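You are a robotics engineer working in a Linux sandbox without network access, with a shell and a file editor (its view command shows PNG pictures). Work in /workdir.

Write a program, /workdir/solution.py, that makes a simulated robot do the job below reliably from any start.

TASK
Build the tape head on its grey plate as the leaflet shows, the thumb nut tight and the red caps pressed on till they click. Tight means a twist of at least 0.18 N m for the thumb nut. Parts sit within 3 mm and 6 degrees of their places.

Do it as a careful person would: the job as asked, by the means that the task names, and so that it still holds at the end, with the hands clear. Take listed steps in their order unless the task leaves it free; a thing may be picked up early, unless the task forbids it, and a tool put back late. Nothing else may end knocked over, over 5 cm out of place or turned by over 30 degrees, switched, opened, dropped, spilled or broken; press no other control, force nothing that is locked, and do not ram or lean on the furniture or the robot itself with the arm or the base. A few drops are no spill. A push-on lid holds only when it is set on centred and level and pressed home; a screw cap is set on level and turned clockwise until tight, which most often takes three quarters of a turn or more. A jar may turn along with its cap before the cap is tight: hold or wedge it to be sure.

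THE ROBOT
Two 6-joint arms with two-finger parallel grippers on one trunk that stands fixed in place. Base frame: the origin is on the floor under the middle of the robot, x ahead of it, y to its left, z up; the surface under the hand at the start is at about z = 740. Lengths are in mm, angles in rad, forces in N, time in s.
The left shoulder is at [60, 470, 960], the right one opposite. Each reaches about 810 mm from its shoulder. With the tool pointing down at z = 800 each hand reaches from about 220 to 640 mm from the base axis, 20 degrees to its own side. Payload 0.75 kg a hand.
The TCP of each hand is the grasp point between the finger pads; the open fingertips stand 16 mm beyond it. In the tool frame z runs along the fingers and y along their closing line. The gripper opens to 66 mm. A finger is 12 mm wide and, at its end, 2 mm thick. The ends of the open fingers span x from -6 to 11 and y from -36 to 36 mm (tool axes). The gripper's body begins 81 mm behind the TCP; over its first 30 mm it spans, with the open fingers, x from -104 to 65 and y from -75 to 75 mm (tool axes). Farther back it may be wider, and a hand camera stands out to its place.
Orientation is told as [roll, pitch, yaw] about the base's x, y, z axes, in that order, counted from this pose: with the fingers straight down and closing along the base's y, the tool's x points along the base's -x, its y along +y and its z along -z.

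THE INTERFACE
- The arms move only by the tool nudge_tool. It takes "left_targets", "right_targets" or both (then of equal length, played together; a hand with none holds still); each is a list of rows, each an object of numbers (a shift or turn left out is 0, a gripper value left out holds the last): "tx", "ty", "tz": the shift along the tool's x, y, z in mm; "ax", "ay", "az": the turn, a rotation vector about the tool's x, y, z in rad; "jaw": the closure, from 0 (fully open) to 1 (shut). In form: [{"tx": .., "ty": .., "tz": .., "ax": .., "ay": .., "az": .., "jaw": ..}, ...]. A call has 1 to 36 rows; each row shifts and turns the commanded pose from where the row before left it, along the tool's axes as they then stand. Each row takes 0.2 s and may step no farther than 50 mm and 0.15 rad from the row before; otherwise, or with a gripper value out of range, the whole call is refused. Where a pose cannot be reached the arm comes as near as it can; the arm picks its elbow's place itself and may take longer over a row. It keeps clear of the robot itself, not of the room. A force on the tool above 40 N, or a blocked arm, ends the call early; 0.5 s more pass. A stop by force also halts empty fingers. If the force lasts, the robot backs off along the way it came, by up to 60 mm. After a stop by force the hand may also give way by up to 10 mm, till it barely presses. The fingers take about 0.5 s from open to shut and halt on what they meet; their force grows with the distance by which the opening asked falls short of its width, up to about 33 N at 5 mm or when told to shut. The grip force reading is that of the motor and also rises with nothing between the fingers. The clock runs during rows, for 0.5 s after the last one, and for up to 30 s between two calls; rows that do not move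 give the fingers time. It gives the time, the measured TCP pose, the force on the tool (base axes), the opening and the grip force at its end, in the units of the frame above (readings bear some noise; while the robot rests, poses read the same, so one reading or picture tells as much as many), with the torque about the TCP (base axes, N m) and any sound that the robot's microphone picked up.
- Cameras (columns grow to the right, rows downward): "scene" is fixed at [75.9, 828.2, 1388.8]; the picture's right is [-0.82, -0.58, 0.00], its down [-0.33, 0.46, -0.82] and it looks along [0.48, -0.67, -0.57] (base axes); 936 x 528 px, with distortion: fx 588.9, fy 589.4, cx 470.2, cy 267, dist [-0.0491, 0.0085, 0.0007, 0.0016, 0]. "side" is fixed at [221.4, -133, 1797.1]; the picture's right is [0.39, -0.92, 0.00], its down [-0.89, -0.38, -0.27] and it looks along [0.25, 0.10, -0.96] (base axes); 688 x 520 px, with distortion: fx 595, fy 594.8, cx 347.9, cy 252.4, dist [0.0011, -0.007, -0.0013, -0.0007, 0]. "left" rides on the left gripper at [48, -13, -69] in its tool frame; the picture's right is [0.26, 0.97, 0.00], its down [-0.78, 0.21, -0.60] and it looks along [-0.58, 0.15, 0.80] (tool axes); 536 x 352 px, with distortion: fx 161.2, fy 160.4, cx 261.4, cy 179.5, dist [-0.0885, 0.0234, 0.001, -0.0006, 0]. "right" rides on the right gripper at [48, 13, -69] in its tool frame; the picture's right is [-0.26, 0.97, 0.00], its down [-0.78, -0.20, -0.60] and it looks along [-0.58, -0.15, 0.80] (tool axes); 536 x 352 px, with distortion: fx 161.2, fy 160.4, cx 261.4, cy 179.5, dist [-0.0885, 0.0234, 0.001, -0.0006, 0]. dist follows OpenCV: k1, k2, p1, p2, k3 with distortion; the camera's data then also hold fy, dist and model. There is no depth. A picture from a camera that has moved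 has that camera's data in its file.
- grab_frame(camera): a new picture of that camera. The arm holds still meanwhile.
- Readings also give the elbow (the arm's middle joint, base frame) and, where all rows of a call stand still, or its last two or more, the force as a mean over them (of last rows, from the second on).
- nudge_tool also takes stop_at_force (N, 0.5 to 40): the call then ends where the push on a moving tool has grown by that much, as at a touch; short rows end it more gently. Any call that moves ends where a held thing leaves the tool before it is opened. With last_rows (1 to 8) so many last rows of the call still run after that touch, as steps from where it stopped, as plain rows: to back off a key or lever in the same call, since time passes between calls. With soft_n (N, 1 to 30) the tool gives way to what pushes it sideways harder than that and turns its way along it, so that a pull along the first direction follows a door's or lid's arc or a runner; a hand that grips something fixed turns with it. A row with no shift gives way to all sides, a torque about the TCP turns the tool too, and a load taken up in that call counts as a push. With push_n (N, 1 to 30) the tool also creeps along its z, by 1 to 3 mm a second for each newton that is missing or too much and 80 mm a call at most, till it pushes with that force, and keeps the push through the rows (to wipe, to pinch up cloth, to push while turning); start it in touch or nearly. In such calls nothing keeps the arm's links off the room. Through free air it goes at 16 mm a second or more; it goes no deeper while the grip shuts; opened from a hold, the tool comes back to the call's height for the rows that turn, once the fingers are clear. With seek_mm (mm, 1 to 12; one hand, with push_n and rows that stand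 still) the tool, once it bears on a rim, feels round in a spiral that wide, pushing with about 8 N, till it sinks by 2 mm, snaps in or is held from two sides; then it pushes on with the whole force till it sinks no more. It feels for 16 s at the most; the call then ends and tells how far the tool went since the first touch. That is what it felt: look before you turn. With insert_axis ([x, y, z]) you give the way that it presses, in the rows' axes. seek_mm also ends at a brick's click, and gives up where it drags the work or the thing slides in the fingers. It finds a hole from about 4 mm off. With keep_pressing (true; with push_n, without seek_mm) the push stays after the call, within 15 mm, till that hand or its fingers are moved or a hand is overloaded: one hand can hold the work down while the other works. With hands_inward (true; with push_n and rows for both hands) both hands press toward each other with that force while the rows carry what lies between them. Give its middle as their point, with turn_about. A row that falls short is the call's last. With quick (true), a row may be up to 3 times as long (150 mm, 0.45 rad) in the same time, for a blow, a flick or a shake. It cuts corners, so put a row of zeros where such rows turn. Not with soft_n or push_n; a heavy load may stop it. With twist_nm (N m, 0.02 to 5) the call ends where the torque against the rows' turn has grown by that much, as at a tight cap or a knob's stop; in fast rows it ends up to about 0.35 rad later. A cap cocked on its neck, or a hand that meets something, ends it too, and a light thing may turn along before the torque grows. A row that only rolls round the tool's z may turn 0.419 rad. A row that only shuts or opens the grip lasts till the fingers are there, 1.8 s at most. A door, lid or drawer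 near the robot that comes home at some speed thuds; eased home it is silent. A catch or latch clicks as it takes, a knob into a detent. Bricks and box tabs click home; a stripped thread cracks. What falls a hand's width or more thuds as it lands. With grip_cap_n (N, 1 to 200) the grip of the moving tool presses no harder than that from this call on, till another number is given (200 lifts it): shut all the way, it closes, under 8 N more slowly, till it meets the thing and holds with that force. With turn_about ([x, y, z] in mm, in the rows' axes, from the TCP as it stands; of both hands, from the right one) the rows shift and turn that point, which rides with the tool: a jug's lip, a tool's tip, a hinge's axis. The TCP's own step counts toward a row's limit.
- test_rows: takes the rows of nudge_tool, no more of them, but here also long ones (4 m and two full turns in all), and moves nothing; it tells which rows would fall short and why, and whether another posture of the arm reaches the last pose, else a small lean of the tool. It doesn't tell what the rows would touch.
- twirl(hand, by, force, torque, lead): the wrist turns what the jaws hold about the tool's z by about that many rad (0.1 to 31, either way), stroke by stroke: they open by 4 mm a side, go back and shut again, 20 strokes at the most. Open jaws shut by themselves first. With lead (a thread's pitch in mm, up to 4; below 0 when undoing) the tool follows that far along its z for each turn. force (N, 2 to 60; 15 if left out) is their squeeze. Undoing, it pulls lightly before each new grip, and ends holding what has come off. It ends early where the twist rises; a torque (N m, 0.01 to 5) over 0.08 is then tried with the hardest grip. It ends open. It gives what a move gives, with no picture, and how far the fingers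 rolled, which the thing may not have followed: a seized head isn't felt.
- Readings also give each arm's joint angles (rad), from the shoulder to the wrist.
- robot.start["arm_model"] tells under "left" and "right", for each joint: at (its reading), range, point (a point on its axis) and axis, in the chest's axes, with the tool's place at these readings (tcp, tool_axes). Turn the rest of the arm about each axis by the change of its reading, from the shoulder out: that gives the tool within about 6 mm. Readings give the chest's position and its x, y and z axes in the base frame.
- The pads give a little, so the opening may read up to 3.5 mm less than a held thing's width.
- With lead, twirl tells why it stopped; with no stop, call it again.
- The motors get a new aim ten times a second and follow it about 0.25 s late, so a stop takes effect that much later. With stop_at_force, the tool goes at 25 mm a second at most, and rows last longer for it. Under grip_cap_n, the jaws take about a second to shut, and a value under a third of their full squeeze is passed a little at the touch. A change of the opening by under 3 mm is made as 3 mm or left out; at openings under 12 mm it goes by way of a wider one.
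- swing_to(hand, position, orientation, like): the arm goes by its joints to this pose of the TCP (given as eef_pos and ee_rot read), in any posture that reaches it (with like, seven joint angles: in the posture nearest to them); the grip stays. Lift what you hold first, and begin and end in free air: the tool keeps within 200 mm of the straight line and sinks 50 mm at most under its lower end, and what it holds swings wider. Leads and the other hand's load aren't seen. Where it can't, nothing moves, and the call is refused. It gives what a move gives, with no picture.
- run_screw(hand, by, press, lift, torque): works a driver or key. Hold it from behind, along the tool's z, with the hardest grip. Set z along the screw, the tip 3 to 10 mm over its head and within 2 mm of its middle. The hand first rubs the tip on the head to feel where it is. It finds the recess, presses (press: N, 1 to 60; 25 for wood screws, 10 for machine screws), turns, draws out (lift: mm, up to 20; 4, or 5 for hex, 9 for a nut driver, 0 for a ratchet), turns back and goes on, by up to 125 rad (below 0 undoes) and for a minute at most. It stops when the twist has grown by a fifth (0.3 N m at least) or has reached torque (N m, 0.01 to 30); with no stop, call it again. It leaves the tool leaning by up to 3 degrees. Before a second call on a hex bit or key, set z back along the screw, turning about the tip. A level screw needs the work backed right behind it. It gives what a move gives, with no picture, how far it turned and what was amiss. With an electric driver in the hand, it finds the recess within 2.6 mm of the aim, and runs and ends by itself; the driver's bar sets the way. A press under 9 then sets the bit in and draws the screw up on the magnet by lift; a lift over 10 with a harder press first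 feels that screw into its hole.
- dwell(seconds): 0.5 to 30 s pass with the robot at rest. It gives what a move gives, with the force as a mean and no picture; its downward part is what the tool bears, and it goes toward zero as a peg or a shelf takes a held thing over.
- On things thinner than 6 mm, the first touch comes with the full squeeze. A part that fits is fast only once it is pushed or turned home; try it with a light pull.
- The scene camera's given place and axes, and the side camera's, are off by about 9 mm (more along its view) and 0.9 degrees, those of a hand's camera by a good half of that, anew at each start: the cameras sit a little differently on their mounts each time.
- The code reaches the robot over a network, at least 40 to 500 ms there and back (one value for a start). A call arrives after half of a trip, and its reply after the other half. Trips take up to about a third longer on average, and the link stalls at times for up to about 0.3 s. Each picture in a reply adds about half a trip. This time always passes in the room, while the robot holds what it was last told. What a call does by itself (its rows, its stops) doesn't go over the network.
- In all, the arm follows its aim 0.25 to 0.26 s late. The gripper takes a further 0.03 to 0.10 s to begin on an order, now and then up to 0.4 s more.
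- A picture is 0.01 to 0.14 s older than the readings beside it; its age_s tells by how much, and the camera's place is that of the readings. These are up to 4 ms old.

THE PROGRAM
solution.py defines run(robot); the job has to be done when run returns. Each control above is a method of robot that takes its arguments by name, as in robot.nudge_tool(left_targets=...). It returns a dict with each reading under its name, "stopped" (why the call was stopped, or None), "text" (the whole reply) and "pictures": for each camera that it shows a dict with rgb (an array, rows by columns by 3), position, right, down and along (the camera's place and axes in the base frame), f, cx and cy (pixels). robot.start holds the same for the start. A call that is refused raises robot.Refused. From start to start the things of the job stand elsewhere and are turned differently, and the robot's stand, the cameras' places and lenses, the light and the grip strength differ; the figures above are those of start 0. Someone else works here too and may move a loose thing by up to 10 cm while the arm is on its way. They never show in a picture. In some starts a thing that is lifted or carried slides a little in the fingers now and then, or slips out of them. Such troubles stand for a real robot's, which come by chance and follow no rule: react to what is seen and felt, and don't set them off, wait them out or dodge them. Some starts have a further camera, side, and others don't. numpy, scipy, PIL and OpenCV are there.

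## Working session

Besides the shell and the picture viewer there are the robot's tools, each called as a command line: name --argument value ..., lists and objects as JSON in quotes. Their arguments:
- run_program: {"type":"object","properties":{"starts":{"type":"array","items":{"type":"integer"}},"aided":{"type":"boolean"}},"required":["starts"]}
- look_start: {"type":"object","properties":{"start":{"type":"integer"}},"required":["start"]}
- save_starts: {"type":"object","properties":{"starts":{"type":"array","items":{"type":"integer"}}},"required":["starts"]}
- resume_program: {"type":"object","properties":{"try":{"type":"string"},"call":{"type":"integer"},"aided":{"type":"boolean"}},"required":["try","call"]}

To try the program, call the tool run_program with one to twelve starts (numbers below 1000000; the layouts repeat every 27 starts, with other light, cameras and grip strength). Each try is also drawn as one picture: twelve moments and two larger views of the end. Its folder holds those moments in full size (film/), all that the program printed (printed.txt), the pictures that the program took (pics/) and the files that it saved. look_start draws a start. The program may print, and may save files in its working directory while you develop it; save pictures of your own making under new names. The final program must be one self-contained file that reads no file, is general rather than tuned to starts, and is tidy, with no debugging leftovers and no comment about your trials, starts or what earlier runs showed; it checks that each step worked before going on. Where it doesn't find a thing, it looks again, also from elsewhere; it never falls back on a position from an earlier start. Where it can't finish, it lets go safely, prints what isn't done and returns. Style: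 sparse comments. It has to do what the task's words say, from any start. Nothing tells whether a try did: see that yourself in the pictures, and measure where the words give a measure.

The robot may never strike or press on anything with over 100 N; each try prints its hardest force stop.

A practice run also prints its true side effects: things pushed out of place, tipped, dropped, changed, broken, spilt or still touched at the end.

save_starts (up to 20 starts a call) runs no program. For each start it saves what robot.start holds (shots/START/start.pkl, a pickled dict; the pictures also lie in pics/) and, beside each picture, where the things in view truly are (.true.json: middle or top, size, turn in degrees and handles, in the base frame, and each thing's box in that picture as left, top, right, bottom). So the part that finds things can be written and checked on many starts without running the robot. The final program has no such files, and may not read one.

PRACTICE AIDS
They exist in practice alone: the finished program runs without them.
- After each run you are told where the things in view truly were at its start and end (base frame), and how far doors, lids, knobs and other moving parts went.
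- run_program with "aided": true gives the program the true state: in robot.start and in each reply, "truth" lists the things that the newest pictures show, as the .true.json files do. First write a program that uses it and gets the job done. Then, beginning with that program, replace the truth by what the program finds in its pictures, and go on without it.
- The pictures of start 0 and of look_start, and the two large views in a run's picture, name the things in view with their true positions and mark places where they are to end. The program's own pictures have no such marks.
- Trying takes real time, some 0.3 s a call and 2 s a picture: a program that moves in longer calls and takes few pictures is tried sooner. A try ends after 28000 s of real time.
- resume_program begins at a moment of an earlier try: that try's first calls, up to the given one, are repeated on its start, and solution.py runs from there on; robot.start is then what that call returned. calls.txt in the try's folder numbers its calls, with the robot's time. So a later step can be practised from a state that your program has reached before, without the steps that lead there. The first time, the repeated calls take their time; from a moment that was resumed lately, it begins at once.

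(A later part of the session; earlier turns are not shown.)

```bash
cd /workdir; ls; ls src dev runs; wc -l src/*.py; cat dev/build.sh; cat dev/harness.py; cat dev/expF.py
```

```text
__pycache__
dev
pics
runs
shots
solution.py
src
start0
v
dev:
ba.pkl
ba.py
build.sh
common.py
eng.py
expA.py
expB.py
expC.py
expD.py
expE.py
expF.py
expN.py
expN2.py
expN3.py
expS.py
fing.py
fing2.py
harness.py
kin.py
lib.py
logs.py
mo.py
rep9.py
sweep.py
t1.py
t10.py
t11.py
t12.py
t13.py
t14.py
t15.py
t16.py
t17.py
t18.py
t19.py
t2.py
t20.py
t21.py
t22.py
t23.py
t24.py
t3.py
t4.py
t5.py
t6.py
t7.py
t8.py
t9.py

runs:
002_start1
004_start1
005_start1
005_start2
006_start1
006_start13
006_start8
007_start1
007_start2
007_start3
008_start1
008_start3
009_start1
009_start3
010_start1
011_start1
012_start1
013_start1
014_start0
014_start1
014_start11
014_start14
014_start17
014_start2
014_start20
014_start22
014_start24
014_start26
014_start5
014_start6
015_start0
015_start11
015_start12
015_start2
015_start20
015_start22
015_start24
015_start26
015_start33
015_start41
015_start48
015_start5

src:
a_geom.py
b_things.py
c_view.py
d_world.py
e_arm.py
f_room.py
g_plan.py
h_find.py
j_job.py
z_run.py
  166 src/a_geom.py
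   82 src/b_things.py
  131 src/c_view.py
  111 src/d_world.py
  213 src/e_arm.py
   69 src/f_room.py
   58 src/g_plan.py
  138 src/h_find.py
  394 src/j_job.py
   12 src/z_run.py
 1374 total
#!/bin/sh
cd /workdir
if [ -n "$1" ]; then cat src/[a-y]_*.py dev/harness.py dev/$1.py > solution.py; else cat src/[a-z]_*.py | grep -v '#D$' > solution.py; fi
python3 -m py_compile solution.py

import pickle, time, os
np.set_printoptions(precision=2,suppress=True,linewidth=190)
NAMES={'brake ring':RING,'reel hub':HUB,'amber tape roll':ROLL,'clamp disc':DISC,'spacer sleeve':SLEEVE,'thumb nut':NUT,'guide roller':GUIDE,'pinch roller':PINCH,'retaining cap':CAP,'felt wiper':WIPER,'tape head plate':PLATE}
import builtins
say=builtins.print
def quiet():
    f=open('debug.txt','w')
    globals()['print']=lambda *a,**k: say(*a,**{**k,'file':f,'flush':True})
class Rec:
    def __init__(s,robot): s.r=robot; s.start=robot.start; s.Refused=robot.Refused; s.n=globals().get('N0',0); s.f=open('log.pkl','wb'); s.put(('start',{},robot.start)); s.truth=robot.start.get('truth'); s.spent={}; s.known={}
    def put(s,x): pickle.dump(x,s.f); s.f.flush()
    def __getattr__(s,n):
        def f(**k):
            t0=time.time(); r=getattr(s.r,n)(**k); s.spent[n]=round(s.spent.get(n,0)+time.time()-t0,1); s.n+=1; s.put((n,k,r))
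            if r.get('truth'): s.truth=r['truth']; s.known.update({(t['name'],tuple(np.round(np.array(t['centre'])/9))):t for t in s.truth})
            extra=[l for l in r.get('text','').split('\n') if l and not l.startswith(('left_','right_','time_s','chest')) and 'joints allow' not in l]
            if extra and n!='grab_frame': print('   <%d %s>'%(s.n,n),' | '.join(extra)[:400])
            return r
        return f
def draw(view,tracks,k=2):
    im=cv2.resize(np.clip(view.rgb,0,255).astype(np.uint8),None,fx=k,fy=k,interpolation=cv2.INTER_CUBIC)
    for t in tracks.values():
        for u,g in zip(t.pixels,t.good): cv2.circle(im,tuple(np.round((u*k+(k-1)/2)*4).astype(int)),2,(255,0,255) if g else (255,255,0),-1,cv2.LINE_AA,2)
    return im[::-1,::-1]

def spy(J,r):
    W=J.world; learn=W.learn
    def f(v,a,bodies):
        before=a.pose; tr=learn(v,a,bodies); d=as_six(inv(before)@a.pose)
        print(r.n,'look',a.name,d,' '.join(f'{b.kind.name.split()[-1]}:{t.size:.0f}/{t.match:.2f}' for b,t in tr.items()))
        if a.held and a.held in W.bodies: print('     held',W.state[a.held.slots],'w',a.opening,W.pose(a.held)[:3,3]+[0,0,740+a.held.kind.height/2],[(t['centre'],t['tilt']) for t in r.truth or [] if NAMES.get(t['name']) is a.held.kind])
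        cv2.imwrite(f'o{r.n:04d}.jpg',draw(v,tr)[...,::-1])
        pickle.dump(dict(n=r.n,hand=a.name,camera=a.camera_at(W.state),tool=a.pose,opening=a.opening,bodies=[(id(b),b.kind.name,W.pose(b),'held' if isinstance(b.parent,Arm) else 'on' if b.parent else 'free') for b in W.bodies]),r.g); r.g.flush()
        return tr
    W.learn=f; r.g=open('poses.pkl','wb')

import io
def _consts(): return {k:v for k,v in globals().items() if isinstance(v,(type,Kind)) and getattr(v,'__module__',None)==Job.__module__ or k=='HAND'}
def dump_job(J,path,extra=None):
    names={id(v):k for k,v in _consts().items()}
    class P(pickle.Pickler):
        def persistent_id(s,o):
            if o is J.robot: return 'robot'
            return names.get(id(o))
    learn=J.world.__dict__.pop('learn',None)
    keep=[(a,a.reply) for a in J.arms]
    for a in J.arms: a.reply={k:v for k,v in a.reply.items() if k!='pictures'}
    with open(path,'wb') as f: P(f).dump((J,extra))
    for a,x in keep: a.reply=x
    if learn: J.world.learn=learn
def load_job(path,robot):
    C=_consts()
    class U(pickle.Unpickler):
        def persistent_load(s,k): return robot if k=='robot' else C[k]
    return U(open(path,'rb')).load()

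def checkpoints(J,r):
    fill=Job.fill
    def f(s,site):
        dump_job(J,f'job{r.n}.pkl'); print('CHECKPOINT',r.n,site.kind.name,'t',J.arms[0].reply['time_s'],J.arms[1].reply['time_s'])
        return fill(s,site)
    Job.fill=f

def report(J,r):
    W=J.world; T=[t for t in r.known.values() if t['name'] in NAMES]; out=[]
    P=W.pose(J.plate); used=set(); errs=[0]
    tp=[t for t in T if t['name']=='tape head plate']
    off=np.r_[P[:2,3]-tp[0]['centre'][:2]] if tp else np.zeros(2)
    for t in T:
        c=[(norm(W.pose(b)[:2,3]-t['centre'][:2]-off),i) for i,b in enumerate(W.bodies) if b.kind is NAMES[t['name']]]
        if c and min(c)[0]<20: used.add(min(c)[1]); errs.append(min(c)[0])
        else: out.append(f"MISS {t['name']}{t['centre'][:2]}")
    for i,b in enumerate(W.bodies):
        if b.kind in PARTS and i not in used: out.append(f'FALSE {b.kind.name}{W.pose(b)[:2,3]}')
    f=lambda k:[(inv(P)@W.pose(b))[:3,3].round().tolist()+[round(float(heading_of(W.pose(b))),2)] for b in W.bodies if b.kind is k]
    say('REPORT',P[:2,3],'off',off,'yaw %.2f'%heading_of(P),'front %.0f'%(J.front-P[0,3]),'err %.1f'%max(errs),'L',f(LEAFLET),'W',f(WALL),' '.join(out),[k.name for k in J.missing()],flush=True)
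def run(robot):
    quiet(); r=Rec(robot); J=Job(r); W=J.world; spy(J,r); checkpoints(J,r)
    try:
        J.find_plate(); J.search(J.missing,least=len(LOOKOUTS))
        for s in J.sites: J.fill(s)
    except J.mishaps as t: say('Stopped',t)
    J.leave(); say([s.kind.name for s in J.sites if not s.part])
```

```bash
cd /workdir; cat src/a_geom.py src/b_things.py src/c_view.py
```

```text
"""Builds the tape head with two soft arms, guided by their hand cameras.

Lengths are in mm, and heights count from the bench top. Poses are 4 x 4 matrices; small
changes of a pose are six numbers, a shift in mm and a rotation vector in mrad.
"""
import functools
import itertools

import cv2
import numpy as np
from scipy.spatial import ConvexHull
from scipy.spatial.transform import Rotation

BENCH = 740.0
X, Y, Z = range(3)


# ---------------------------------------------------------------- geometry

def shift(x=0.0, y=0.0, z=0.0):
    pose = np.eye(4)
    pose[:3, 3] = x, y, z
    return pose


def turn(axis, angle):
    pose, i, j = np.eye(4), (axis + 1) % 3, (axis + 2) % 3
    pose[i, i] = pose[j, j] = np.cos(angle)
    pose[j, i] = np.sin(angle)
    pose[i, j] = -pose[j, i]
    return pose


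def change(six):
    pose = shift(*six[:3])
    pose[:3, :3] = cv2.Rodrigues(np.asarray(six[3:], float) / 1000)[0]
    return pose


def as_six(pose):
    return np.r_[pose[:3, 3], Rotation.from_matrix(pose[:3, :3]).as_rotvec() * 1000]


def inv(pose):
    back = np.eye(4)
    back[:3, :3] = pose[:3, :3].T
    back[:3, 3] = -pose[:3, 3] @ pose[:3, :3]
    return back


def carry(pose, points):
    return points @ pose[:3, :3].T + pose[:3, 3]


def norm(vectors):
    return np.sqrt(np.sum(np.square(vectors), -1))


def wrap(angle, period=2 * np.pi):
    return (angle + period / 2) % period - period / 2


def circle(count):
    angle = np.arange(count) * 2 * np.pi / count
    return np.stack([np.cos(angle), np.sin(angle), 0 * angle], 1)


def line(a, b, step=2.5):
    a, b = np.asarray(a, float), np.asarray(b, float)
    count = max(2, int(norm(b - a) / step))
    return a + (np.arange(count)[:, None] + 0.5) / count * (b - a)


def slopes(pose_at, state, slots, frame):
    """How a pose changes, in the axes of frame, with the given slots of the state."""
    before, after = inv(frame), inv(pose_at(state)) @ frame
    out = np.zeros((6, len(state)))
    for slot in slots:
        moved = state.copy()
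        moved[slot] += 1e-4
        d = (before @ pose_at(moved) @ after - np.eye(4)) * 1e4
        out[:, slot] = d[0, 3], d[1, 3], d[2, 3], d[2, 1] * 1e3, d[0, 2] * 1e3, d[1, 0] * 1e3
    return out


class Tube:
    """An upright cylinder. Its crisp edges: b(ottom), t(op), s(ides), h(ole)."""

    def __init__(self, low, high, radius, bore=0.0, edges='btsh', at=(0.0, 0.0)):
        self.low, self.high, self.radius, self.bore = low, high, radius, bore
        self.edges, self.at = edges, np.array([*at, 0.0])
        around = circle(int(8 + radius * 0.7))
        levels = np.linspace(low, high, 2 + int((high - low) / 9))
        self.skin = np.vstack([self.at + around * radius + (0, 0, z) for z in levels])

    def outline(self, eye):
        """Yields edge points with their tangents and outward directions."""
        for edge, radius, z, out, up in (('b', self.radius, self.low, 1, -1),
                                         ('t', self.radius, self.high, 1, 1),
                                         ('h', self.bore, self.high, -1, 1)):
            if edge in self.edges and radius:
                around = circle(int(np.clip(radius * 3, 20, 90)))
                yield (self.at + around * radius + (0, 0, z), np.cross((0, 0, 1), around),
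                       around * out + (0, 0, up))
        away = (eye - self.at)[:2]
        if 's' in self.edges and norm(away) > self.radius:
            for side in (1, -1):
                angle = np.arctan2(away[1], away[0]) + side * np.arccos(self.radius / norm(away))
                out = np.array([np.cos(angle), np.sin(angle), 0])
                foot = self.at + out * self.radius
                yield line(foot + (0, 0, self.low), foot + (0, 0, self.high), 2), (0, 0, 1), out

    def hides(self, points, eye, grow):
        ray = eye - points + 1e-9
        a = (self.low - grow - points[:, Z]) / ray[:, Z]
        b = (self.high + grow - points[:, Z]) / ray[:, Z]
        enter, leave = np.maximum(np.minimum(a, b), 0), np.minimum(np.maximum(a, b), 1)
        start, ray = (points - self.at)[:, :2], ray[:, :2]
        nearest = np.clip(-np.sum(start * ray, 1) / np.sum(ray * ray, 1), enter, leave)
        least, first, last = (norm(start + t[:, None] * ray) for t in (nearest, enter, leave))
        return (leave > enter) & (least < self.radius + grow) & (np.maximum(first, last) > self.bore - grow)

    def gap(self, points):
        reach = norm((points - self.at)[:, :2])
        inward = self.bore - reach if self.bore else -np.inf
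        return np.maximum(np.maximum(reach - self.radius, inward),
                          np.maximum(self.low - points[:, Z], points[:, Z] - self.high))


class Hull:
    """A convex solid, with crisp edges given as (from, to, outward direction)."""

    def __init__(self, corners, edges=()):
        self.skin, self.edges = np.array(corners, float), edges
        self.planes = np.unique(ConvexHull(self.skin).equations.round(4), axis=0)

    def outline(self, eye):
        for a, b, out in self.edges:
            along = np.subtract(b, a)
            yield line(a, b, 1.5 + norm(along) / 100), along / norm(along), out

    def hides(self, points, eye, grow):
        height = points @ self.planes[:, :3].T + self.planes[:, 3] - grow
        rate = (eye - points) @ self.planes[:, :3].T + 1e-9
        enter = np.where(rate < 0, -height / rate, 0).max(1)
        leave = np.where(rate > 0, -height / rate, 1).min(1)
        return np.minimum(leave, 1) > np.maximum(enter, 0)

    def gap(self, points):
        return (points @ self.planes[:, :3].T + self.planes[:, 3]).max(1)


def box(xs, ys, zs, edges='', pose=np.eye(4), step=None):
    spans, crisp = np.array([xs, ys, zs], float), []
    for axis, ends in itertools.product(range(3), itertools.product((0, 1), repeat=2)):
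        if ('s' if axis == Z else 'bt'[ends[1]]) in edges:
            others, pair, out = [k for k in range(3) if k != axis], np.zeros((2, 3)), np.zeros(3)
            pair[:, axis], pair[:, others] = spans[axis], spans[others, ends]
            out[others] = 2 * np.array(ends) - 1
            crisp.append((*carry(pose, pair), pose[:3, :3] @ out))
    solid = Hull(carry(pose, np.array(list(itertools.product(*spans)))), crisp)
    if step:
        grid = [np.linspace(a, b, 2 + int((b - a) / step)) for a, b in spans]
        solid.skin = carry(pose, np.array(list(itertools.product(*grid))))
    return solid


# ---------------------------------------------------------------- the things of the job

class Kind:
    """A shape with its colour and, for a part, where the finger pads take it."""

    def __init__(self, name, tint, solids, width=0.0, grip_height=0.0, depth=6.0, aside=0.0, play=10.0):
        self.name, self.tint, self.solids = name, tint, solids
        self.width, self.grip_height, self.depth, self.aside, self.play = width, grip_height, depth, aside, play
        self.skin = np.vstack([solid.skin for solid in solids])
        self.height, self.radius = self.skin[:, Z].max(), norm(self.skin[:, :2]).max()
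        first = solids[0]
        self.mark = first.skin.mean(0) * (1, 1, 0.3) if isinstance(first, Hull) else np.array([0, 0.78 * first.radius, first.high])


SPINDLE, POCKET = (0.0, 60.0), (-40.0, -104.0)
NEAR_POST, MIDDLE_POST, END_POST = (-36.0, -52.0), (42.0, -28.0), (36.0, -98.0)
MAT, PLATE_TOP, SPINDLE_TOP, POST_TOP, POCKET_TOP = 1.2, 13.7, 98.5, 70.0, 25.3

PLATE = Kind('plate', 'grey', [
    box((-68, 68), (-125, 125), (0, PLATE_TOP), 'bts', step=12),
    Tube(PLATE_TOP, 81, 6, 0, 'bs', SPINDLE), Tube(81, SPINDLE_TOP, 4, 0, 's', SPINDLE),
    box((-16.5, 16.5), (-10.5, 10.5), (PLATE_TOP, POCKET_TOP), 't', shift(*POCKET), step=8),
    *[tube for post in (NEAR_POST, MIDDLE_POST, END_POST) for tube in (
        Tube(PLATE_TOP, 22, 7, 0, 'bts', post), Tube(22, 61, 5, 0, 'ts', post),
        Tube(61, POST_TOP, 4, 0, 'ts', post))]])
LEAFLET = Kind('leaflet', 'pale', [
    box((0, 2), (-210, 210), (0, 300), 'bs', turn(Y, 0.349), step=14),
    box((2, 145), (-210, 210), (0, 3), 'b', step=20),
    Hull([(x, y, z) for x, z in ((3, 0), (145, 0), (55, 145)) for y in (-190, 190)])])
WALL = Kind('wall', 'grey', [box((0, 40), (-900, 900), (0, 900), 'b')])
RING = Kind('brake ring', 'brown', [Tube(0, 10.2, 22, 6.15)], 44, 7, 4.5)
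HUB = Kind('reel hub', 'dark', [Tube(0, 3.4, 60, 0, 'bt'), Tube(3.4, 29, 36.5, 34.2, 'tsh'),
                                Tube(3.4, 33.7, 11.8, 6.15, 'th')], 23.6, 26, 8, play=6)
ROLL = Kind('tape roll', 'brown', [Tube(0, 30.3, 54.9, 37.3)], 17.6, 25, 5, aside=46.1, play=7)
DISC = Kind('clamp disc', 'blue', [Tube(0, 3.4, 45.8, 0, 'bt'), Tube(3.4, 15.3, 14.5, 6.1, 'bth')], 29, 11, 5)
SLEEVE = Kind('spacer sleeve', 'pale', [Tube(0, 11.8, 11.1, 6.2, 'th')], 22, 7.5, 5)
NUT = Kind('thumb nut', 'brass', [Tube(0, 17, 15.2, 4.2, 'th')], 30, 12, 6)
GUIDE = Kind('guide roller', 'pale', [Tube(0, 4, 14.2, 0, 'b'), Tube(4, 35, 11, 0, 's'),
                                      Tube(35, 38, 14.2, 5.25, 'th')], 28, 26, 6)
PINCH = Kind('pinch roller', 'dark', [Tube(0, 36.9, 15.8, 5.25)], 32, 25, 8)
CAP = Kind('red cap', 'red', [Tube(0, 12.4, 8.9, 0, 'bts')], 18, 8, 5)
WIPER = Kind('felt wiper', 'felt', [box((-7, 7), (-12.8, 12.8), (0, 45.6), 'bts', step=7)], 26, 34, 8)
PARTS = {RING: 1, HUB: 1, ROLL: 1, DISC: 1, SLEEVE: 1, NUT: 1, PINCH: 1, GUIDE: 2, CAP: 3, WIPER: 1}


class Site:
    """A part's place on the plate: the heights of its foot when home and where it first meets its pin."""

    def __init__(self, kind, at, seat, entry):
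        self.kind, self.at, self.seat, self.entry, self.part = kind, at, seat, entry, None


def leaflet_steps():
    posts = NEAR_POST, MIDDLE_POST, END_POST
    return [Site(RING, SPINDLE, 14, SPINDLE_TOP), Site(HUB, SPINDLE, 24, SPINDLE_TOP), Site(ROLL, SPINDLE, 27.5, 53),
            Site(DISC, SPINDLE, 58, SPINDLE_TOP), Site(SLEEVE, SPINDLE, 74, SPINDLE_TOP),
            Site(NUT, SPINDLE, 86, SPINDLE_TOP),
            *[Site(kind, post, 24, POST_TOP) for kind, post in zip((PINCH, GUIDE, GUIDE), posts)],
            *[Site(CAP, post, 63, POST_TOP) for post in posts], Site(WIPER, POCKET, 14, POCKET_TOP)]


@functools.lru_cache(maxsize=64)
def fingers(opening):
    """Two wedges and their thumb loops, in the tool frame."""
    wedges, loops = [], []
    for side in (1, -1):
        def point(x, out, back):
            return x, side * (opening / 2 + out), 16 - back
        far = [point(-1.79 - 0.356 * back, 0.08 + 0.098 * back, back) for back in (2, 58)]
        near = [point(7.96 + 0.203 * back, 2.23 + 0.429 * back, back) for back in (2, 44)]
        tip = [point(x, 0, 0) for x in (1, 6.6)]
        wedges.append(Hull([point(x, out, back) for back in (0, 62) for x in (-1.8 - 0.356 * back, 8 + 0.203 * back)
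                            for out in (0.08 + 0.098 * back, 2.23 + 0.46 * back)],
                           [(*far, (-1, -side, 0)), (*near, (1, side, 0)), (*tip, (0, -side, 1))]))
        loops.append(Hull([point(x, out, back) for out in (7, 36)
                           for x, back in ((14, 46), (22, 51), (26, 62), (22, 90), (-24, 90), (-24, 62))]))
    return wedges, loops


HAND = [box((-28, 24), (-72, 72), (-112, -74)), box((22, 65), (-26, 26), (-95, -58)), box((-40, 40), (-42, 42), (-240, -110)),
        Hull([(x, y, z) for x, z in ((-25, -100), (-104, -94), (-118, -122), (-80, -143), (-25, -130)) for y in (-23, 23)])]

# ---------------------------------------------------------------- pictures

class View:
    """One picture of a hand camera, with its colours sorted into tints."""

    def __init__(self, picture):
        self.lens = [picture[key] for key in ('f', 'fy', 'cx', 'cy')] + list(picture['dist'][:4])
        self.rgb = cv2.GaussianBlur(np.asarray(picture['rgb'], np.float32), (0, 0), 0.6)
        self.rows, self.columns = self.rgb.shape[:2]
        some = self.rgb[::3, ::3].reshape(-1, 3)
        most, least = some.max(1), some.min(1)
        neutral = some[(most > 70) & (most < 245) & (least > 0.7 * most)]
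        cast = np.median(neutral / neutral.mean(1, keepdims=True), 0) if len(neutral) > 200 else 1
        hue, saturation, value = cv2.split(cv2.cvtColor(self.rgb / np.float32(cast), cv2.COLOR_RGB2HSV))
        green = (hue > 130) & (hue < 195)
        bench = green & (saturation > 0.4) & (value > 40)
        value = value / (np.percentile(value[bench], 60) if bench.sum() > 500 else 125)
        colour, warm = (saturation - 0.3) * value, (hue + 30) % 360 - 30
        bench = green & (colour > 0.07)
        dull = ~bench & (colour < 0.1)
        yellow = (warm > 30) & (warm < 110) & (saturation > 0.1) & (value > 0.45)
        masks = {'bench': bench, 'grey': dull, 'dark': dull & (value < 0.85), 'pale': dull & (value > 0.55),
                 'red': (warm < 12) & (saturation > 0.3) & (value > 0.3),
                 'brown': (warm > 5) & (warm < 50) & (saturation > 0.2) & (value > 0.2),
                 'blue': (hue > 200) & (hue < 250) & (saturation > 0.4) & (value > 0.4),
                 'brass': yellow | (self.rgb[..., :2].min(2) > 240), 'felt': yellow | dull & (value < 0.5), 'finger': dull & (value < 0.6)}
        self.tints = {name: cv2.GaussianBlur(mask.astype(np.float32), (0, 0), 0.7) for name, mask in masks.items()}

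    def pixels(self, points):
        fx, fy, cx, cy, k1, k2, p1, p2 = self.lens
        depth = np.maximum(points[..., Z], 1e-3)
        x, y = np.clip(points[..., X] / depth, -5, 5), np.clip(points[..., Y] / depth, -5, 5)
        r2 = x * x + y * y
        k = 1 + k1 * r2 + k2 * r2 * r2
        return np.stack([fx * (x * k + 2 * p1 * x * y + p2 * (r2 + 2 * x * x)) + cx,
                         fy * (y * k + p1 * (r2 + 2 * y * y) + 2 * p2 * x * y) + cy], -1)

    def shows(self, pixels):
        u, v = pixels[..., 0], pixels[..., 1]
        return (u > 5) & (u < self.columns - 6) & (v > 5) & (v < self.rows - 6)

    @staticmethod
    def sample(image, pixels, method=cv2.INTER_LINEAR):
        return cv2.remap(image, pixels.astype(np.float32), None, method, borderMode=cv2.BORDER_REPLICATE)

    def across(self, image, pixels, normals, reach):
        """Profiles of the image across an edge, from inside to outside in half pixels."""
        steps = np.arange(-int(2 * reach), int(2 * reach) + 1) / 2
        middle = pixels[:, None] + steps[:, None] * normals[:, None]
        beside = (normals[:, ::-1] * (1, -1))[:, None]
        return steps, sum(self.sample(image, middle + k * beside, cv2.INTER_CUBIC) for k in (-1, 0, 1)) / 3


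def peak(steps, strength, reach):
    """The place and height of the best peak within reach in each profile."""
    window = np.exp(-0.5 * (steps / reach[:, None]) ** 2) * (np.abs(steps) <= reach[:, None])
    rows, best = np.arange(len(strength)), np.clip(np.argmax(strength * window, 1), 1, len(steps) - 2)
    a, b, c = (strength[rows, best + k] for k in (-1, 0, 1))
    between = np.clip(0.5 * (a - c) / np.minimum(a - 2 * b + c, -1e-6), -1, 1)
    return steps[best] + between / 2, np.where((b >= a) & (b >= c), b, 0)


class Track:
    """The edges of one body in one view, and how they pull on its pose before the camera."""

    def __init__(self, view, body, slope):
        self.view, self.body, self.slope = view, body, slope
        self.count, self.match, self.size, self.vacant, self.chosen_at = 0, 0.0, 0.0, 0.0, np.inf

    def select(self, pose, blinds, framed=True):
        """Picks the edge points in sight; blinds are (pose, solids, margin) of what may hide them."""
        solids, eye = self.body.kind.solids, inv(pose)[:3, 3]
        edges = [np.broadcast_arrays(*edge) for solid in solids for edge in solid.outline(eye)]
        points, tangents, outward = (np.vstack(part) for part in zip(*edges))
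        if not self.body.parent:
            points[:, Z] = np.maximum(points[:, Z], MAT)
        seen = carry(pose, points)
        keep = np.nonzero(self.view.shows(self.view.pixels(seen)) & (seen[:, Z] > 20) | (not framed))[0]
        for solid in solids:
            keep = keep[~solid.hides(points[keep], eye, -0.15)]
        for other, hiders, margin in blinds:
            back = inv(other)
            for solid in hiders:
                keep = keep[~solid.hides(carry(back, seen[keep]), back[:3, 3], margin)]
        self.points, self.tangents, self.outward = points[keep], tangents[keep], outward[keep]
        beyond = self.points + 0.8 * self.outward
        self.rim = ~np.any([solid.hides(2 * beyond - eye, eye, -0.15) for solid in solids], 0)
        self.count, self.chosen_at = len(keep), pose[:3, 3]

    def verdict(self):
        """How much this view speaks for the body being there, from -1 to 1."""
        return (2 * self.match - 1) * min(1, self.size / (12 + self.body.kind.radius))

    def project(self, pose):
        seen = carry(pose, self.points)
        pixels = self.view.pixels(seen)
        rates = np.stack([self.view.pixels(seen + step) - pixels for step in np.eye(3) * 0.01], 2) * 100
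        along, out = (np.einsum('nij,nj->ni', rates, v @ pose[:3, :3].T) for v in (self.tangents, self.outward))
        normals = along[:, ::-1] * (1, -1) / (norm(along)[:, None] + 1e-9)
        normals *= np.where(np.sum(normals * out, 1) < 0, -1, 1)[:, None]
        pull = np.einsum('nij,ni->nj', rates, normals)
        return pixels, normals, np.hstack([pull, np.cross(seen, pull) / 1000]), np.minimum(norm(along), 1.2)

    def measure(self, pose, doubt, widest, narrowing):
        """Normal equations for a change of pose. Far edges are sought by tint, near ones by contrast."""
        view, tint = self.view, self.body.kind.tint
        pixels, normals, rows, spacing = self.project(pose)
        spread = np.sqrt(np.maximum(np.sum(rows @ doubt * rows, 1), 0))
        reach = np.maximum(np.minimum(2.5 * spread + 1.5, widest) * narrowing, 1.5)
        steps, mask = view.across(view.tints[tint], pixels, normals, reach.max() + 2.5)
        miss, height = peak(steps, -np.gradient(mask, axis=1), reach)
        trust = (self.rim & (height > 0.07)) * 1.0
        near = np.nonzero(reach < 3)[0]
        if len(near):
            steps, colours = view.across(view.rgb, pixels[near], normals[near], 5)
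            slope = 2 * np.gradient(colours, axis=1)
            on_bench, green = peak(steps, slope @ ((0, 1, -1) if tint == 'blue' else (-1, 1, 0)), reach[near])
            anywhere, contrast = peak(steps, norm(slope), reach[near])
            outside = view.sample(view.tints['bench'], (pixels[near] + (on_bench[:, None] + 2) * normals[near])[None])[0]
            clear = self.rim[near] & (outside > 0.5) & (green > 10)
            miss[near] = np.where(clear, on_bench, anywhere)
            trust[near] = np.where(clear, 1, 0.6 * (contrast > 12))
        scale = np.maximum(0.35, reach / 4)
        weight = trust * spacing / 4 / (scale ** 2 + miss ** 2)
        self.pixels, self.good = pixels, (trust > 0) & (np.abs(miss) < 0.8)
        inside, empty = (view.sample(view.tints[name], (pixels - 1.5 * normals)[None])[0] > 0.4 for name in (tint, 'bench'))
        self.size = max(spacing[self.rim].sum(), 1e-6)
        self.match, self.vacant = (np.sum(flags * self.rim * spacing) / self.size for flags in (self.good & inside, empty))
        return rows.T @ (weight[:, None] * rows), rows.T @ (weight * miss)
```

```bash
cd /workdir; cat src/d_world.py src/e_arm.py src/f_room.py
```

```text
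# ---------------------------------------------------------------- where things are

STANDING = np.array([1, 1, 0.02, 0.05, 0.05, 0.05])


class Body:
    """A thing that stands on the bench, or rides on a parent: the plate or an arm."""

    def __init__(self, kind, slots, parent=None):
        self.kind, self.slots, self.parent, self.base, self.belief = kind, slots, parent, np.eye(4), 0.0

    def pose_at(self, state):
        pose = self.base @ change(state[self.slots])
        return self.parent.pose_at(state) @ pose if self.parent else pose

    def all_slots(self):
        return np.r_[self.slots, self.parent.slots] if self.parent else self.slots


class World:
    """One Kalman filter over the errors of both arms and the poses of all bodies."""

    def __init__(self):
        self.state, self.cover, self.bodies = np.zeros(0), np.zeros((0, 0)), []
        self.unused = []

    def new_slots(self, sigmas):
        slots = len(self.state) + np.arange(len(sigmas))
        self.state, self.cover = np.pad(self.state, (0, len(sigmas))), np.pad(self.cover, (0, len(sigmas)))
        self.loosen(slots, sigmas)
        return slots

    def loosen(self, slots, sigmas, keep=1.0):
        self.state[slots] *= keep
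        self.cover[slots] *= keep
        self.cover[:, slots] *= keep
        self.cover[slots, slots] += np.square(sigmas)

    def pose(self, thing):
        return thing.pose_at(self.state)

    def put(self, body, pose, sigmas, parent=None):
        body.parent, body.base = parent, inv(self.pose(parent)) @ pose if parent else pose
        self.loosen(body.slots, sigmas, keep=0.0)

    def add(self, kind, pose, sigmas):
        body = Body(kind, self.unused.pop() if self.unused else self.new_slots(np.zeros(6)))
        self.put(body, pose, sigmas)
        self.bodies.append(body)
        return body

    def remove(self, body):
        self.bodies.remove(body)
        self.unused.append(body.slots)

    def is_free(self, kind, pose):
        core = carry(pose, kind.skin * 0.7 + (0, 0, 3))
        return all(solid.gap(carry(inv(self.pose(body)), core)).min() > 0 for body in self.bodies for solid in body.kind.solids)

    def blinds(self, arm, state, body=None):
        """What stands before or near a body as the camera sees it, in the camera's frame."""
        back = inv(arm.camera_at(state))
        out = [(back @ arm.pose_at(state), arm.wedges + arm.loops, 0.8)]
        aim = (back @ body.pose_at(state))[:3, 3] if body else None
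        for other in self.bodies:
            pose = back @ other.pose_at(state)
            if body:
                spans = sum((b.kind.radius + b.kind.height) / norm(c) for b, c in ((body, aim), (other, pose[:3, 3])))
                if other is body or norm(aim / norm(aim) - pose[:3, 3] / norm(pose[:3, 3])) > spans:
                    continue
            out.append((pose, other.kind.solids, 0.8 if other.parent is arm else 0.4))
        return out

    def fit(self, view, arm, bodies, cover=None, widest=24):
        """The state, its covariance and the tracks that the view would give; nothing is kept."""
        cover = self.cover if cover is None else cover
        state, known = self.state.copy(), np.linalg.inv(cover)
        for _ in range(3):
            camera = arm.camera_at(state)
            own = slopes(arm.camera_at, state, arm.slots, camera)
            tracks = [Track(view, body, slopes(body.pose_at, state, body.all_slots(), camera) - own) for body in bodies]
            for narrowing in (1, 0.75, 0.55, 0.4, 0.28, 0.2, 0.13, 0.09, 0.06, 0.06):
                back, weight, pull = inv(arm.camera_at(state)), known.copy(), known @ (self.state - state)
                for track in tracks:
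                    pose = back @ track.body.pose_at(state)
                    if norm(pose[:3, 3] - track.chosen_at) > 3:
                        track.select(pose, self.blinds(arm, state, track.body) if track.body is not arm.jaws else [])
                    if track.count >= 6:
                        a, b = track.measure(pose, track.slope @ cover @ track.slope.T, widest, narrowing)
                        weight += track.slope.T @ a @ track.slope
                        pull += track.slope.T @ b
                state = state + np.linalg.solve(weight, pull)
            if norm(as_six(back @ camera)[3:]) < 10:
                break
        cover = np.linalg.inv(weight)
        return state, (cover + cover.T) / 2, {track.body: track for track in tracks if track.count >= 6}

    def accept(self, state, cover):
        """Large corrections are not quite linear, and so leave some doubt behind."""
        self.state, self.cover = state, cover + np.diag(0.08 * (state - self.state)) ** 2

    def learn(self, view, arm, bodies):
        """Takes in a view, leaving out the bodies that don't match it, and returns the tracks."""
        state, cover, tracks = self.fit(view, arm, bodies)
        matching = [body for body, track in tracks.items() if track.match > 0.3]
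        if any(track.good.sum() > 3 for body, track in tracks.items() if body not in matching):
            state, cover, again = self.fit(view, arm, matching)
            tracks.update(again)
        self.accept(state, cover)
        return tracks

# ---------------------------------------------------------------- the arms

UPPER_ARM, FOREARM, WRIST = 305.86, 300.03, 199.75
FLANGE = shift(WRIST) @ turn(Y, np.pi / 2)
DOWN = turn(Y, np.pi)
JOINT_LOW = np.array([-3.0, -1.5, 0.2, -2.9, 0.15, -2.9])
JOINT_HIGH = np.array([3.0, 1.38, 2.85, 2.9, 2.12, 2.9])
MOUNTS = {'left': (48, -12.6, -69.1, -543.6, -418.4, 1264.0), 'right': (48, 12.6, -69.1, -448.3, -582.4, 1758.8)}
ROW_KEYS = ('tx', 'ty', 'tz', 'ax', 'ay', 'az')


def forward(q):
    """The tool's pose from the shoulder. q: yaw, lean of the upper arm, elbow, roll, wrist, twist."""
    return (turn(Z, q[0]) @ turn(Y, q[1] - np.pi / 2) @ shift(UPPER_ARM) @ turn(Y, q[2]) @ shift(FOREARM)
            @ turn(X, q[3]) @ turn(Y, q[4]) @ turn(X, q[5]) @ FLANGE)


def backward(pose):
    pose = pose @ inv(FLANGE)
    x, y, z = pose[:3, 3]
    elbow = np.arccos(np.clip((x * x + y * y + z * z - UPPER_ARM ** 2 - FOREARM ** 2) / (2 * UPPER_ARM * FOREARM), -1, 1))
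    yaw = np.arctan2(y, x)
    lean = np.arctan2(np.hypot(x, y), z) - np.arctan2(FOREARM * np.sin(elbow), UPPER_ARM + FOREARM * np.cos(elbow))
    rest = inv(turn(Z, yaw) @ turn(Y, lean + elbow - np.pi / 2)) @ pose
    return np.array([yaw, lean, elbow, np.arctan2(rest[1, 0], -rest[2, 0]), np.arccos(np.clip(rest[0, 0], -1, 1)),
                     np.arctan2(rest[0, 1], rest[0, 2])])


def jacobian(q):
    """Shift (mm) and turn (rad) of the tool per rad of each joint, in the base's axes."""
    here = forward(q)
    return slopes(forward, q, range(6), shift(*here[:3, 3])) / np.array([1, 1, 1, 1e3, 1e3, 1e3])[:, None]


def displaced(q, offset):
    """Joints that shift the tool by about offset while the wrist stays as it is."""
    goal, q = forward(q)[:3, 3] + offset, q.copy()
    for _ in range(5):
        rates = jacobian(q)[:3, :3]
        q[:3] += np.linalg.solve(rates.T @ rates + 1500 * np.eye(3), rates.T @ (goal - forward(q)[:3, 3]))
    return q


def weight_levers(q):
    """Roughly the torque (N m) that the arm's own weight puts on each joint."""
    upper, fore = np.sin(q[1]), np.sin(q[1] + q[2])
    hand = fore * np.cos(q[4]) + np.cos(q[1] + q[2]) * np.cos(q[3]) * np.sin(q[4])
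    return np.array([0, 7.5 * upper + 4 * fore + 0.7 * hand, 4 * fore + 0.7 * hand,
                     -0.7 * fore * np.sin(q[3]) * np.sin(q[4]),
                     0.7 * (fore * np.cos(q[3]) * np.cos(q[4]) + np.cos(q[1] + q[2]) * np.sin(q[4])), 0])


class Linkage:
    """An arm's joint readings, and the errors that lie between them and the true pose of its tool."""

    RESIDUE = np.array([0.5, 0.5, 0.5, 2, 2, 2])

    def __init__(self, world, name):
        self.world, self.name = world, name
        self.side = 1 if name == 'left' else -1
        self.shoulder = shift(60, 470 * self.side, 960 - BENCH)
        self.offsets, self.flex, self.stand, self.tip, self.residue, self.mount = groups = [
            world.new_slots(sigmas) for sigmas in ([35, 35, 35, 70, 45, 50], [0.01, 3, 3, 10, 10, 0.01], [3, 3, 4, 6, 6, 3],
                                                   [1, 0.5, 1, 4, 4, 4], self.RESIDUE, [5, 5, 5, 6, 6, 6])]
        self.slots = np.concatenate(groups)
        # The joints' offsets turn the tool by degrees but shift it by millimetres only.
        rates = jacobian(backward(inv(self.shoulder) @ shift(350, 300 * self.side, 150) @ DOWN))[:3] / 1000
        block = np.ix_(self.offsets, self.offsets)
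        world.cover[block] = np.linalg.inv(np.linalg.inv(world.cover[block]) + rates.T @ rates / 7 ** 2)
        self.jaws = Body(None, world.new_slots(np.full(6, 0.01)), self)
        self.looked_from = None

    def read(self, reply):
        """Blends the joint angles with the tool's pose, as both readings bear noise."""
        angles = np.array(reply[self.name + '_joint angles'])[[0, 1, 3, 4, 5, 6]]
        q = angles * (-self.side, 1, 1, -self.side, 1, -self.side) + (0, 0.1955, -0.1957, 0, -0.0005, 0)
        told = shift(*reply[self.name + '_eef_pos']) @ shift(z=-BENCH)
        told[:3, :3] = Rotation.from_euler('xyz', reply[self.name + '_ee_rot']).as_matrix() @ DOWN[:3, :3]
        self.told = told = inv(self.shoulder) @ told
        here, noise = forward(q), np.array([0.2, 0.2, 0.2, 1e-3, 1e-3, 1e-3])
        miss = np.r_[told[:3, 3] - here[:3, 3], as_six(told @ inv(here))[3:] / 1000] / noise
        rates = jacobian(q) / noise[:, None]
        self.q = q + np.linalg.solve(rates.T @ rates + np.eye(6) / 5e-4 ** 2, rates.T @ miss)
        self.opening = reply[self.name + '_gripper_width']
        self.wedges, self.loops = fingers(self.opening)
        self.jaws.kind = Kind('fingers', 'finger', self.wedges)

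    def bend(self, state, q):
        return (state[self.offsets] + state[self.flex] * weight_levers(q)) / 1000

    def pose_at(self, state, q=None):
        q = self.q if q is None else q
        return (self.shoulder @ change(state[self.stand]) @ forward(q + self.bend(state, q))
                @ change(state[self.tip] + state[self.residue]))

    def camera_at(self, state):
        return self.pose_at(state) @ change(state[self.mount] * (1, 1, 1, 0, 0, 0)) @ change(MOUNTS[self.name]) \
            @ change(state[self.mount] * (0, 0, 0, 1, 1, 1))

    def joints_for(self, pose):
        state = self.world.state
        q = backward(inv(self.shoulder @ change(state[self.stand])) @ pose @ inv(change(state[self.tip] + state[self.residue])))
        return q - self.bend(state, q - self.bend(state, q))

    def age(self):
        """The part of the error that no model explains holds only near where it was seen."""
        here = forward(self.q)
        moved = as_six(inv(self.looked_from) @ here) if self.looked_from is not None else np.zeros(6)
        keep = 0.85 * np.exp(-norm(moved[:3]) / 150 - norm(moved[3:]) / 700)
        self.world.loosen(self.residue, self.RESIDUE * np.sqrt(1 - keep ** 2), keep)
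        self.looked_from = here


class Stopped(Exception):
    """A move ended early."""


class Arm(Linkage):
    """Moves a linkage. Its joints are soft, so each is aimed past its goal by its sag and friction."""

    FRICTION = np.array([3, 10, 7, 2, 4, 3]) / 1000
    SAG = np.array([0, 1.7, 1.8, 0, 0, 0]) / 1000
    STIFFNESS = np.array([100, 240, 230, 40, 110, 20.0])

    def __init__(self, robot, world, name):
        super().__init__(world, name)
        self.robot, self.held, self.heard = robot, None, ''
        self.trim = np.array([-self.FRICTION, self.FRICTION])
        self.take(robot.start)
        self.aim = self.told

    @property
    def pose(self):
        return self.world.pose(self)

    def take(self, reply):
        self.read(reply)
        self.reply, self.force = reply, np.array(reply[self.name + '_force'])
        self.heard += str(reply.get('heard') or '')

    def swing(self, q):
        """An absolute move in free air, after which the commanded pose is known again."""
        aim = forward(q - self.SAG * weight_levers(q))
        goal = shift(z=BENCH) @ self.shoulder @ aim
        like = np.insert((q - (0, 0.1955, -0.1957, 0, 0, 0)) * (-self.side, 1, 1, -self.side, 1, -self.side), 2, 0)
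        self.take(self.robot.swing_to(
            hand=self.name, position=goal[:3, 3].tolist(), like=like.tolist(),
            orientation=Rotation.from_matrix(goal[:3, :3] @ DOWN[:3, :3]).as_euler('xyz').tolist()))
        self.aim = aim

    def send(self, rows, **options):
        self.take(self.robot.nudge_tool(**{self.name + '_targets': rows}, **options))
        if self.reply['stopped']:
            self.aim = self.told
            raise Stopped(self.reply['stopped'])

    def follow(self, path, push=0.0, learn=True):
        """Runs through joint positions, a row each, and ends pushing down with push (N)."""
        sense, last, rows = np.zeros(6), self.q, []
        for q in [*path, path[-1]]:
            sense, last = np.clip(sense + (q - last) / 1.5e-3, -1, 1), q
            extra = ((1 - sense) * self.trim[0] + (1 + sense) * self.trim[1]) / 2 - self.SAG * weight_levers(q)
            if push:
                extra = extra - jacobian(q)[Z] / 1000 * push / self.STIFFNESS
            goal, start = forward(q + extra), self.aim
            whole = as_six(inv(start) @ goal)
            count = 1 + int(max(norm(whole[:3]) / 45, norm(whole[3:]) / 140))
            for k in range(count):
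                aim = start @ change(whole * (k + 1) / count)
                step = as_six(inv(self.aim) @ aim) / (1, 1, 1, 1e3, 1e3, 1e3)
                rows.append(dict(zip(ROW_KEYS, step.tolist())))
                self.aim = aim
        for first in range(0, len(rows), 36):
            self.send(rows[first:first + 36])
        if learn:
            miss = np.clip(path[-1] - self.q, -0.015, 0.015) * (np.abs(sense) > 0.6)
            self.trim += miss * np.where(np.array([sense < 0, sense > 0]), 0.8, 0.3)
            band = np.clip((self.trim[1] - self.trim[0]) / 2, 0.3 * self.FRICTION, 2.5 * self.FRICTION)
            lead = np.where(sense > 0, self.trim[1] - band, self.trim[0] + band)
            self.trim = np.array([lead - band, lead + band])

    def slide(self, goal, step=4.0, **options):
        """A straight move of the tool, by step (mm) a row."""
        start = self.pose
        whole = as_six(inv(start) @ goal)
        count = 1 + int(max(norm(whole[:3]), norm(whole[3:]) / 6) / step)
        self.follow([self.joints_for(start @ change(whole * (k + 1) / count)) for k in range(count)], **options)

    def settle(self, goal, within=0.4, tries=4):
        for _ in range(tries):
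            miss = goal[:3, 3] - self.pose[:3, 3]
            if norm(miss * (1, 1, 0.5)) < within and norm(as_six(inv(goal) @ self.pose)[3:]) < 15 * within:
                break
            self.slide(goal)

    def roll(self, by, step=0.4, **options):
        """Turns the last joint alone, clockwise as the tool looks."""
        count = 1 + int(abs(by) / step)
        self.aim = self.aim @ turn(Z, by)
        self.send([{'az': by / count}] * count, **options)

    def twist(self):
        """The torque against a clockwise roll, with the joint's friction in it."""
        return -np.dot(self.reply[self.name + '_moment'], self.told[:3, Z])

    def grip(self, opening, **options):
        self.send([{'jaw': float(np.clip(1 - opening / 66, 0, 1))}], **options)

    def view(self):
        self.age()
        return View(self.robot.grab_frame(camera=self.name)['pictures'][self.name])


# ---------------------------------------------------------------- keeping clear

def stance(place, heading, lean):
    """The tool at a place, turned to a heading and leaning that way about its closing line."""
    return shift(*place) @ turn(Z, heading) @ turn(Y, -lean) @ DOWN


def heading_of(pose):
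    return np.arctan2(-pose[0, 1], pose[1, 1])


class Room:
    """The obstacles as they are known now, for one hand with a given opening and load."""

    def __init__(self, world, arm, opening, load=None, ignore=()):
        self.arm, self.load = arm, load
        bodies = [body for body in world.bodies if body not in ignore and not isinstance(body.parent, Arm)]
        self.cloud = np.vstack([carry(world.pose(body), body.kind.skin) for body in bodies] + [[(0, 0, -999)]])
        self.walls = [(inv(world.pose(body)), solid, 4 * (body.kind is WALL))
                      for body in bodies if body.kind in (WALL, LEAFLET) for solid in body.kind.solids]
        wedges, loops = fingers(round(opening))
        self.solids = [(s, 2.0) for s in wedges] + [(s, 5.0) for s in loops] + [(s, 9.0) for s in HAND]
        self.corners = np.vstack([solid.skin for solid, _ in self.solids])
        self.margins = np.concatenate([[margin] * len(solid.skin) for solid, margin in self.solids])

    def spare(self, tool):
        """The least room (mm) left beyond the margins, up to 25."""
        corners = carry(tool, self.corners)
        rooms = [np.where(self.margins > 2, corners[:, Z] - self.margins, 25)]
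        rooms += [solid.gap(carry(back, corners)) - self.margins - extra for back, solid, extra in self.walls]
        near = carry(inv(tool), self.cloud)
        near = near[norm(near - (0, 0, -100)) < 215]
        rooms += [solid.gap(near) - margin for solid, margin in self.solids]
        if self.load:
            kind, pose = self.load
            rooms += [solid.gap(carry(inv(pose), near)) - 4 for solid in kind.solids]
            rooms += [solid.gap(carry(back @ tool @ pose, kind.skin)) - 4 for back, solid, _ in self.walls]
            rooms.append(carry(tool @ pose, kind.skin)[:, Z] - 4)
        return min(25, np.concatenate(rooms).min())

    def route(self, start, goal):
        """Joint positions from start to goal: up, across and down, as low and direct as is clear."""
        def tool(q):
            return self.arm.pose_at(self.arm.world.state, q)

        a, b, best = tool(start)[:3, 3], tool(goal)[:3, 3], None
        allowed = min(0, self.spare(tool(start)), self.spare(tool(goal))) - 1
        options = itertools.product((0, 20, 45, 75, 110, 160), (0, 45, 100, 170, 250))
        for rise, back in sorted(options, key=lambda option: option[0] + 1.5 * option[1]):
            top = max(a[Z], b[Z]) + rise
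            stops = [start, displaced(start, (-back, 0, top - a[Z])), displaced(goal, (-back, 0, top - b[Z])), goal]
            if any(np.any(q < JOINT_LOW) or np.any(q > JOINT_HIGH) for q in stops[1:3]):
                continue
            legs, room = [], 25
            for p, r in zip(stops, stops[1:]):
                count = int(np.ceil(np.abs((r - p) * (550, 550, 450, 200, 260, 180)).max() / 20))
                legs.append([p + (r - p) * (k + 1) / count for k in range(count)])
            for pose in map(tool, itertools.chain(*legs)):
                apart = min(norm(pose[:2, 3] - a[:2]), norm(pose[:2, 3] - b[:2]))
                room = min(room, self.spare(pose) - min(8, apart / 5))
                if best and room <= best[0] or room < -30:
                    break
            else:
                up, across, down = legs
                best = room, up + across[:2] + across[2:-2][1::2] + across[2:][-2:] + down + [goal]
            if room >= allowed:
                break
        return best[1] if best and best[0] > allowed - 6 else None
```

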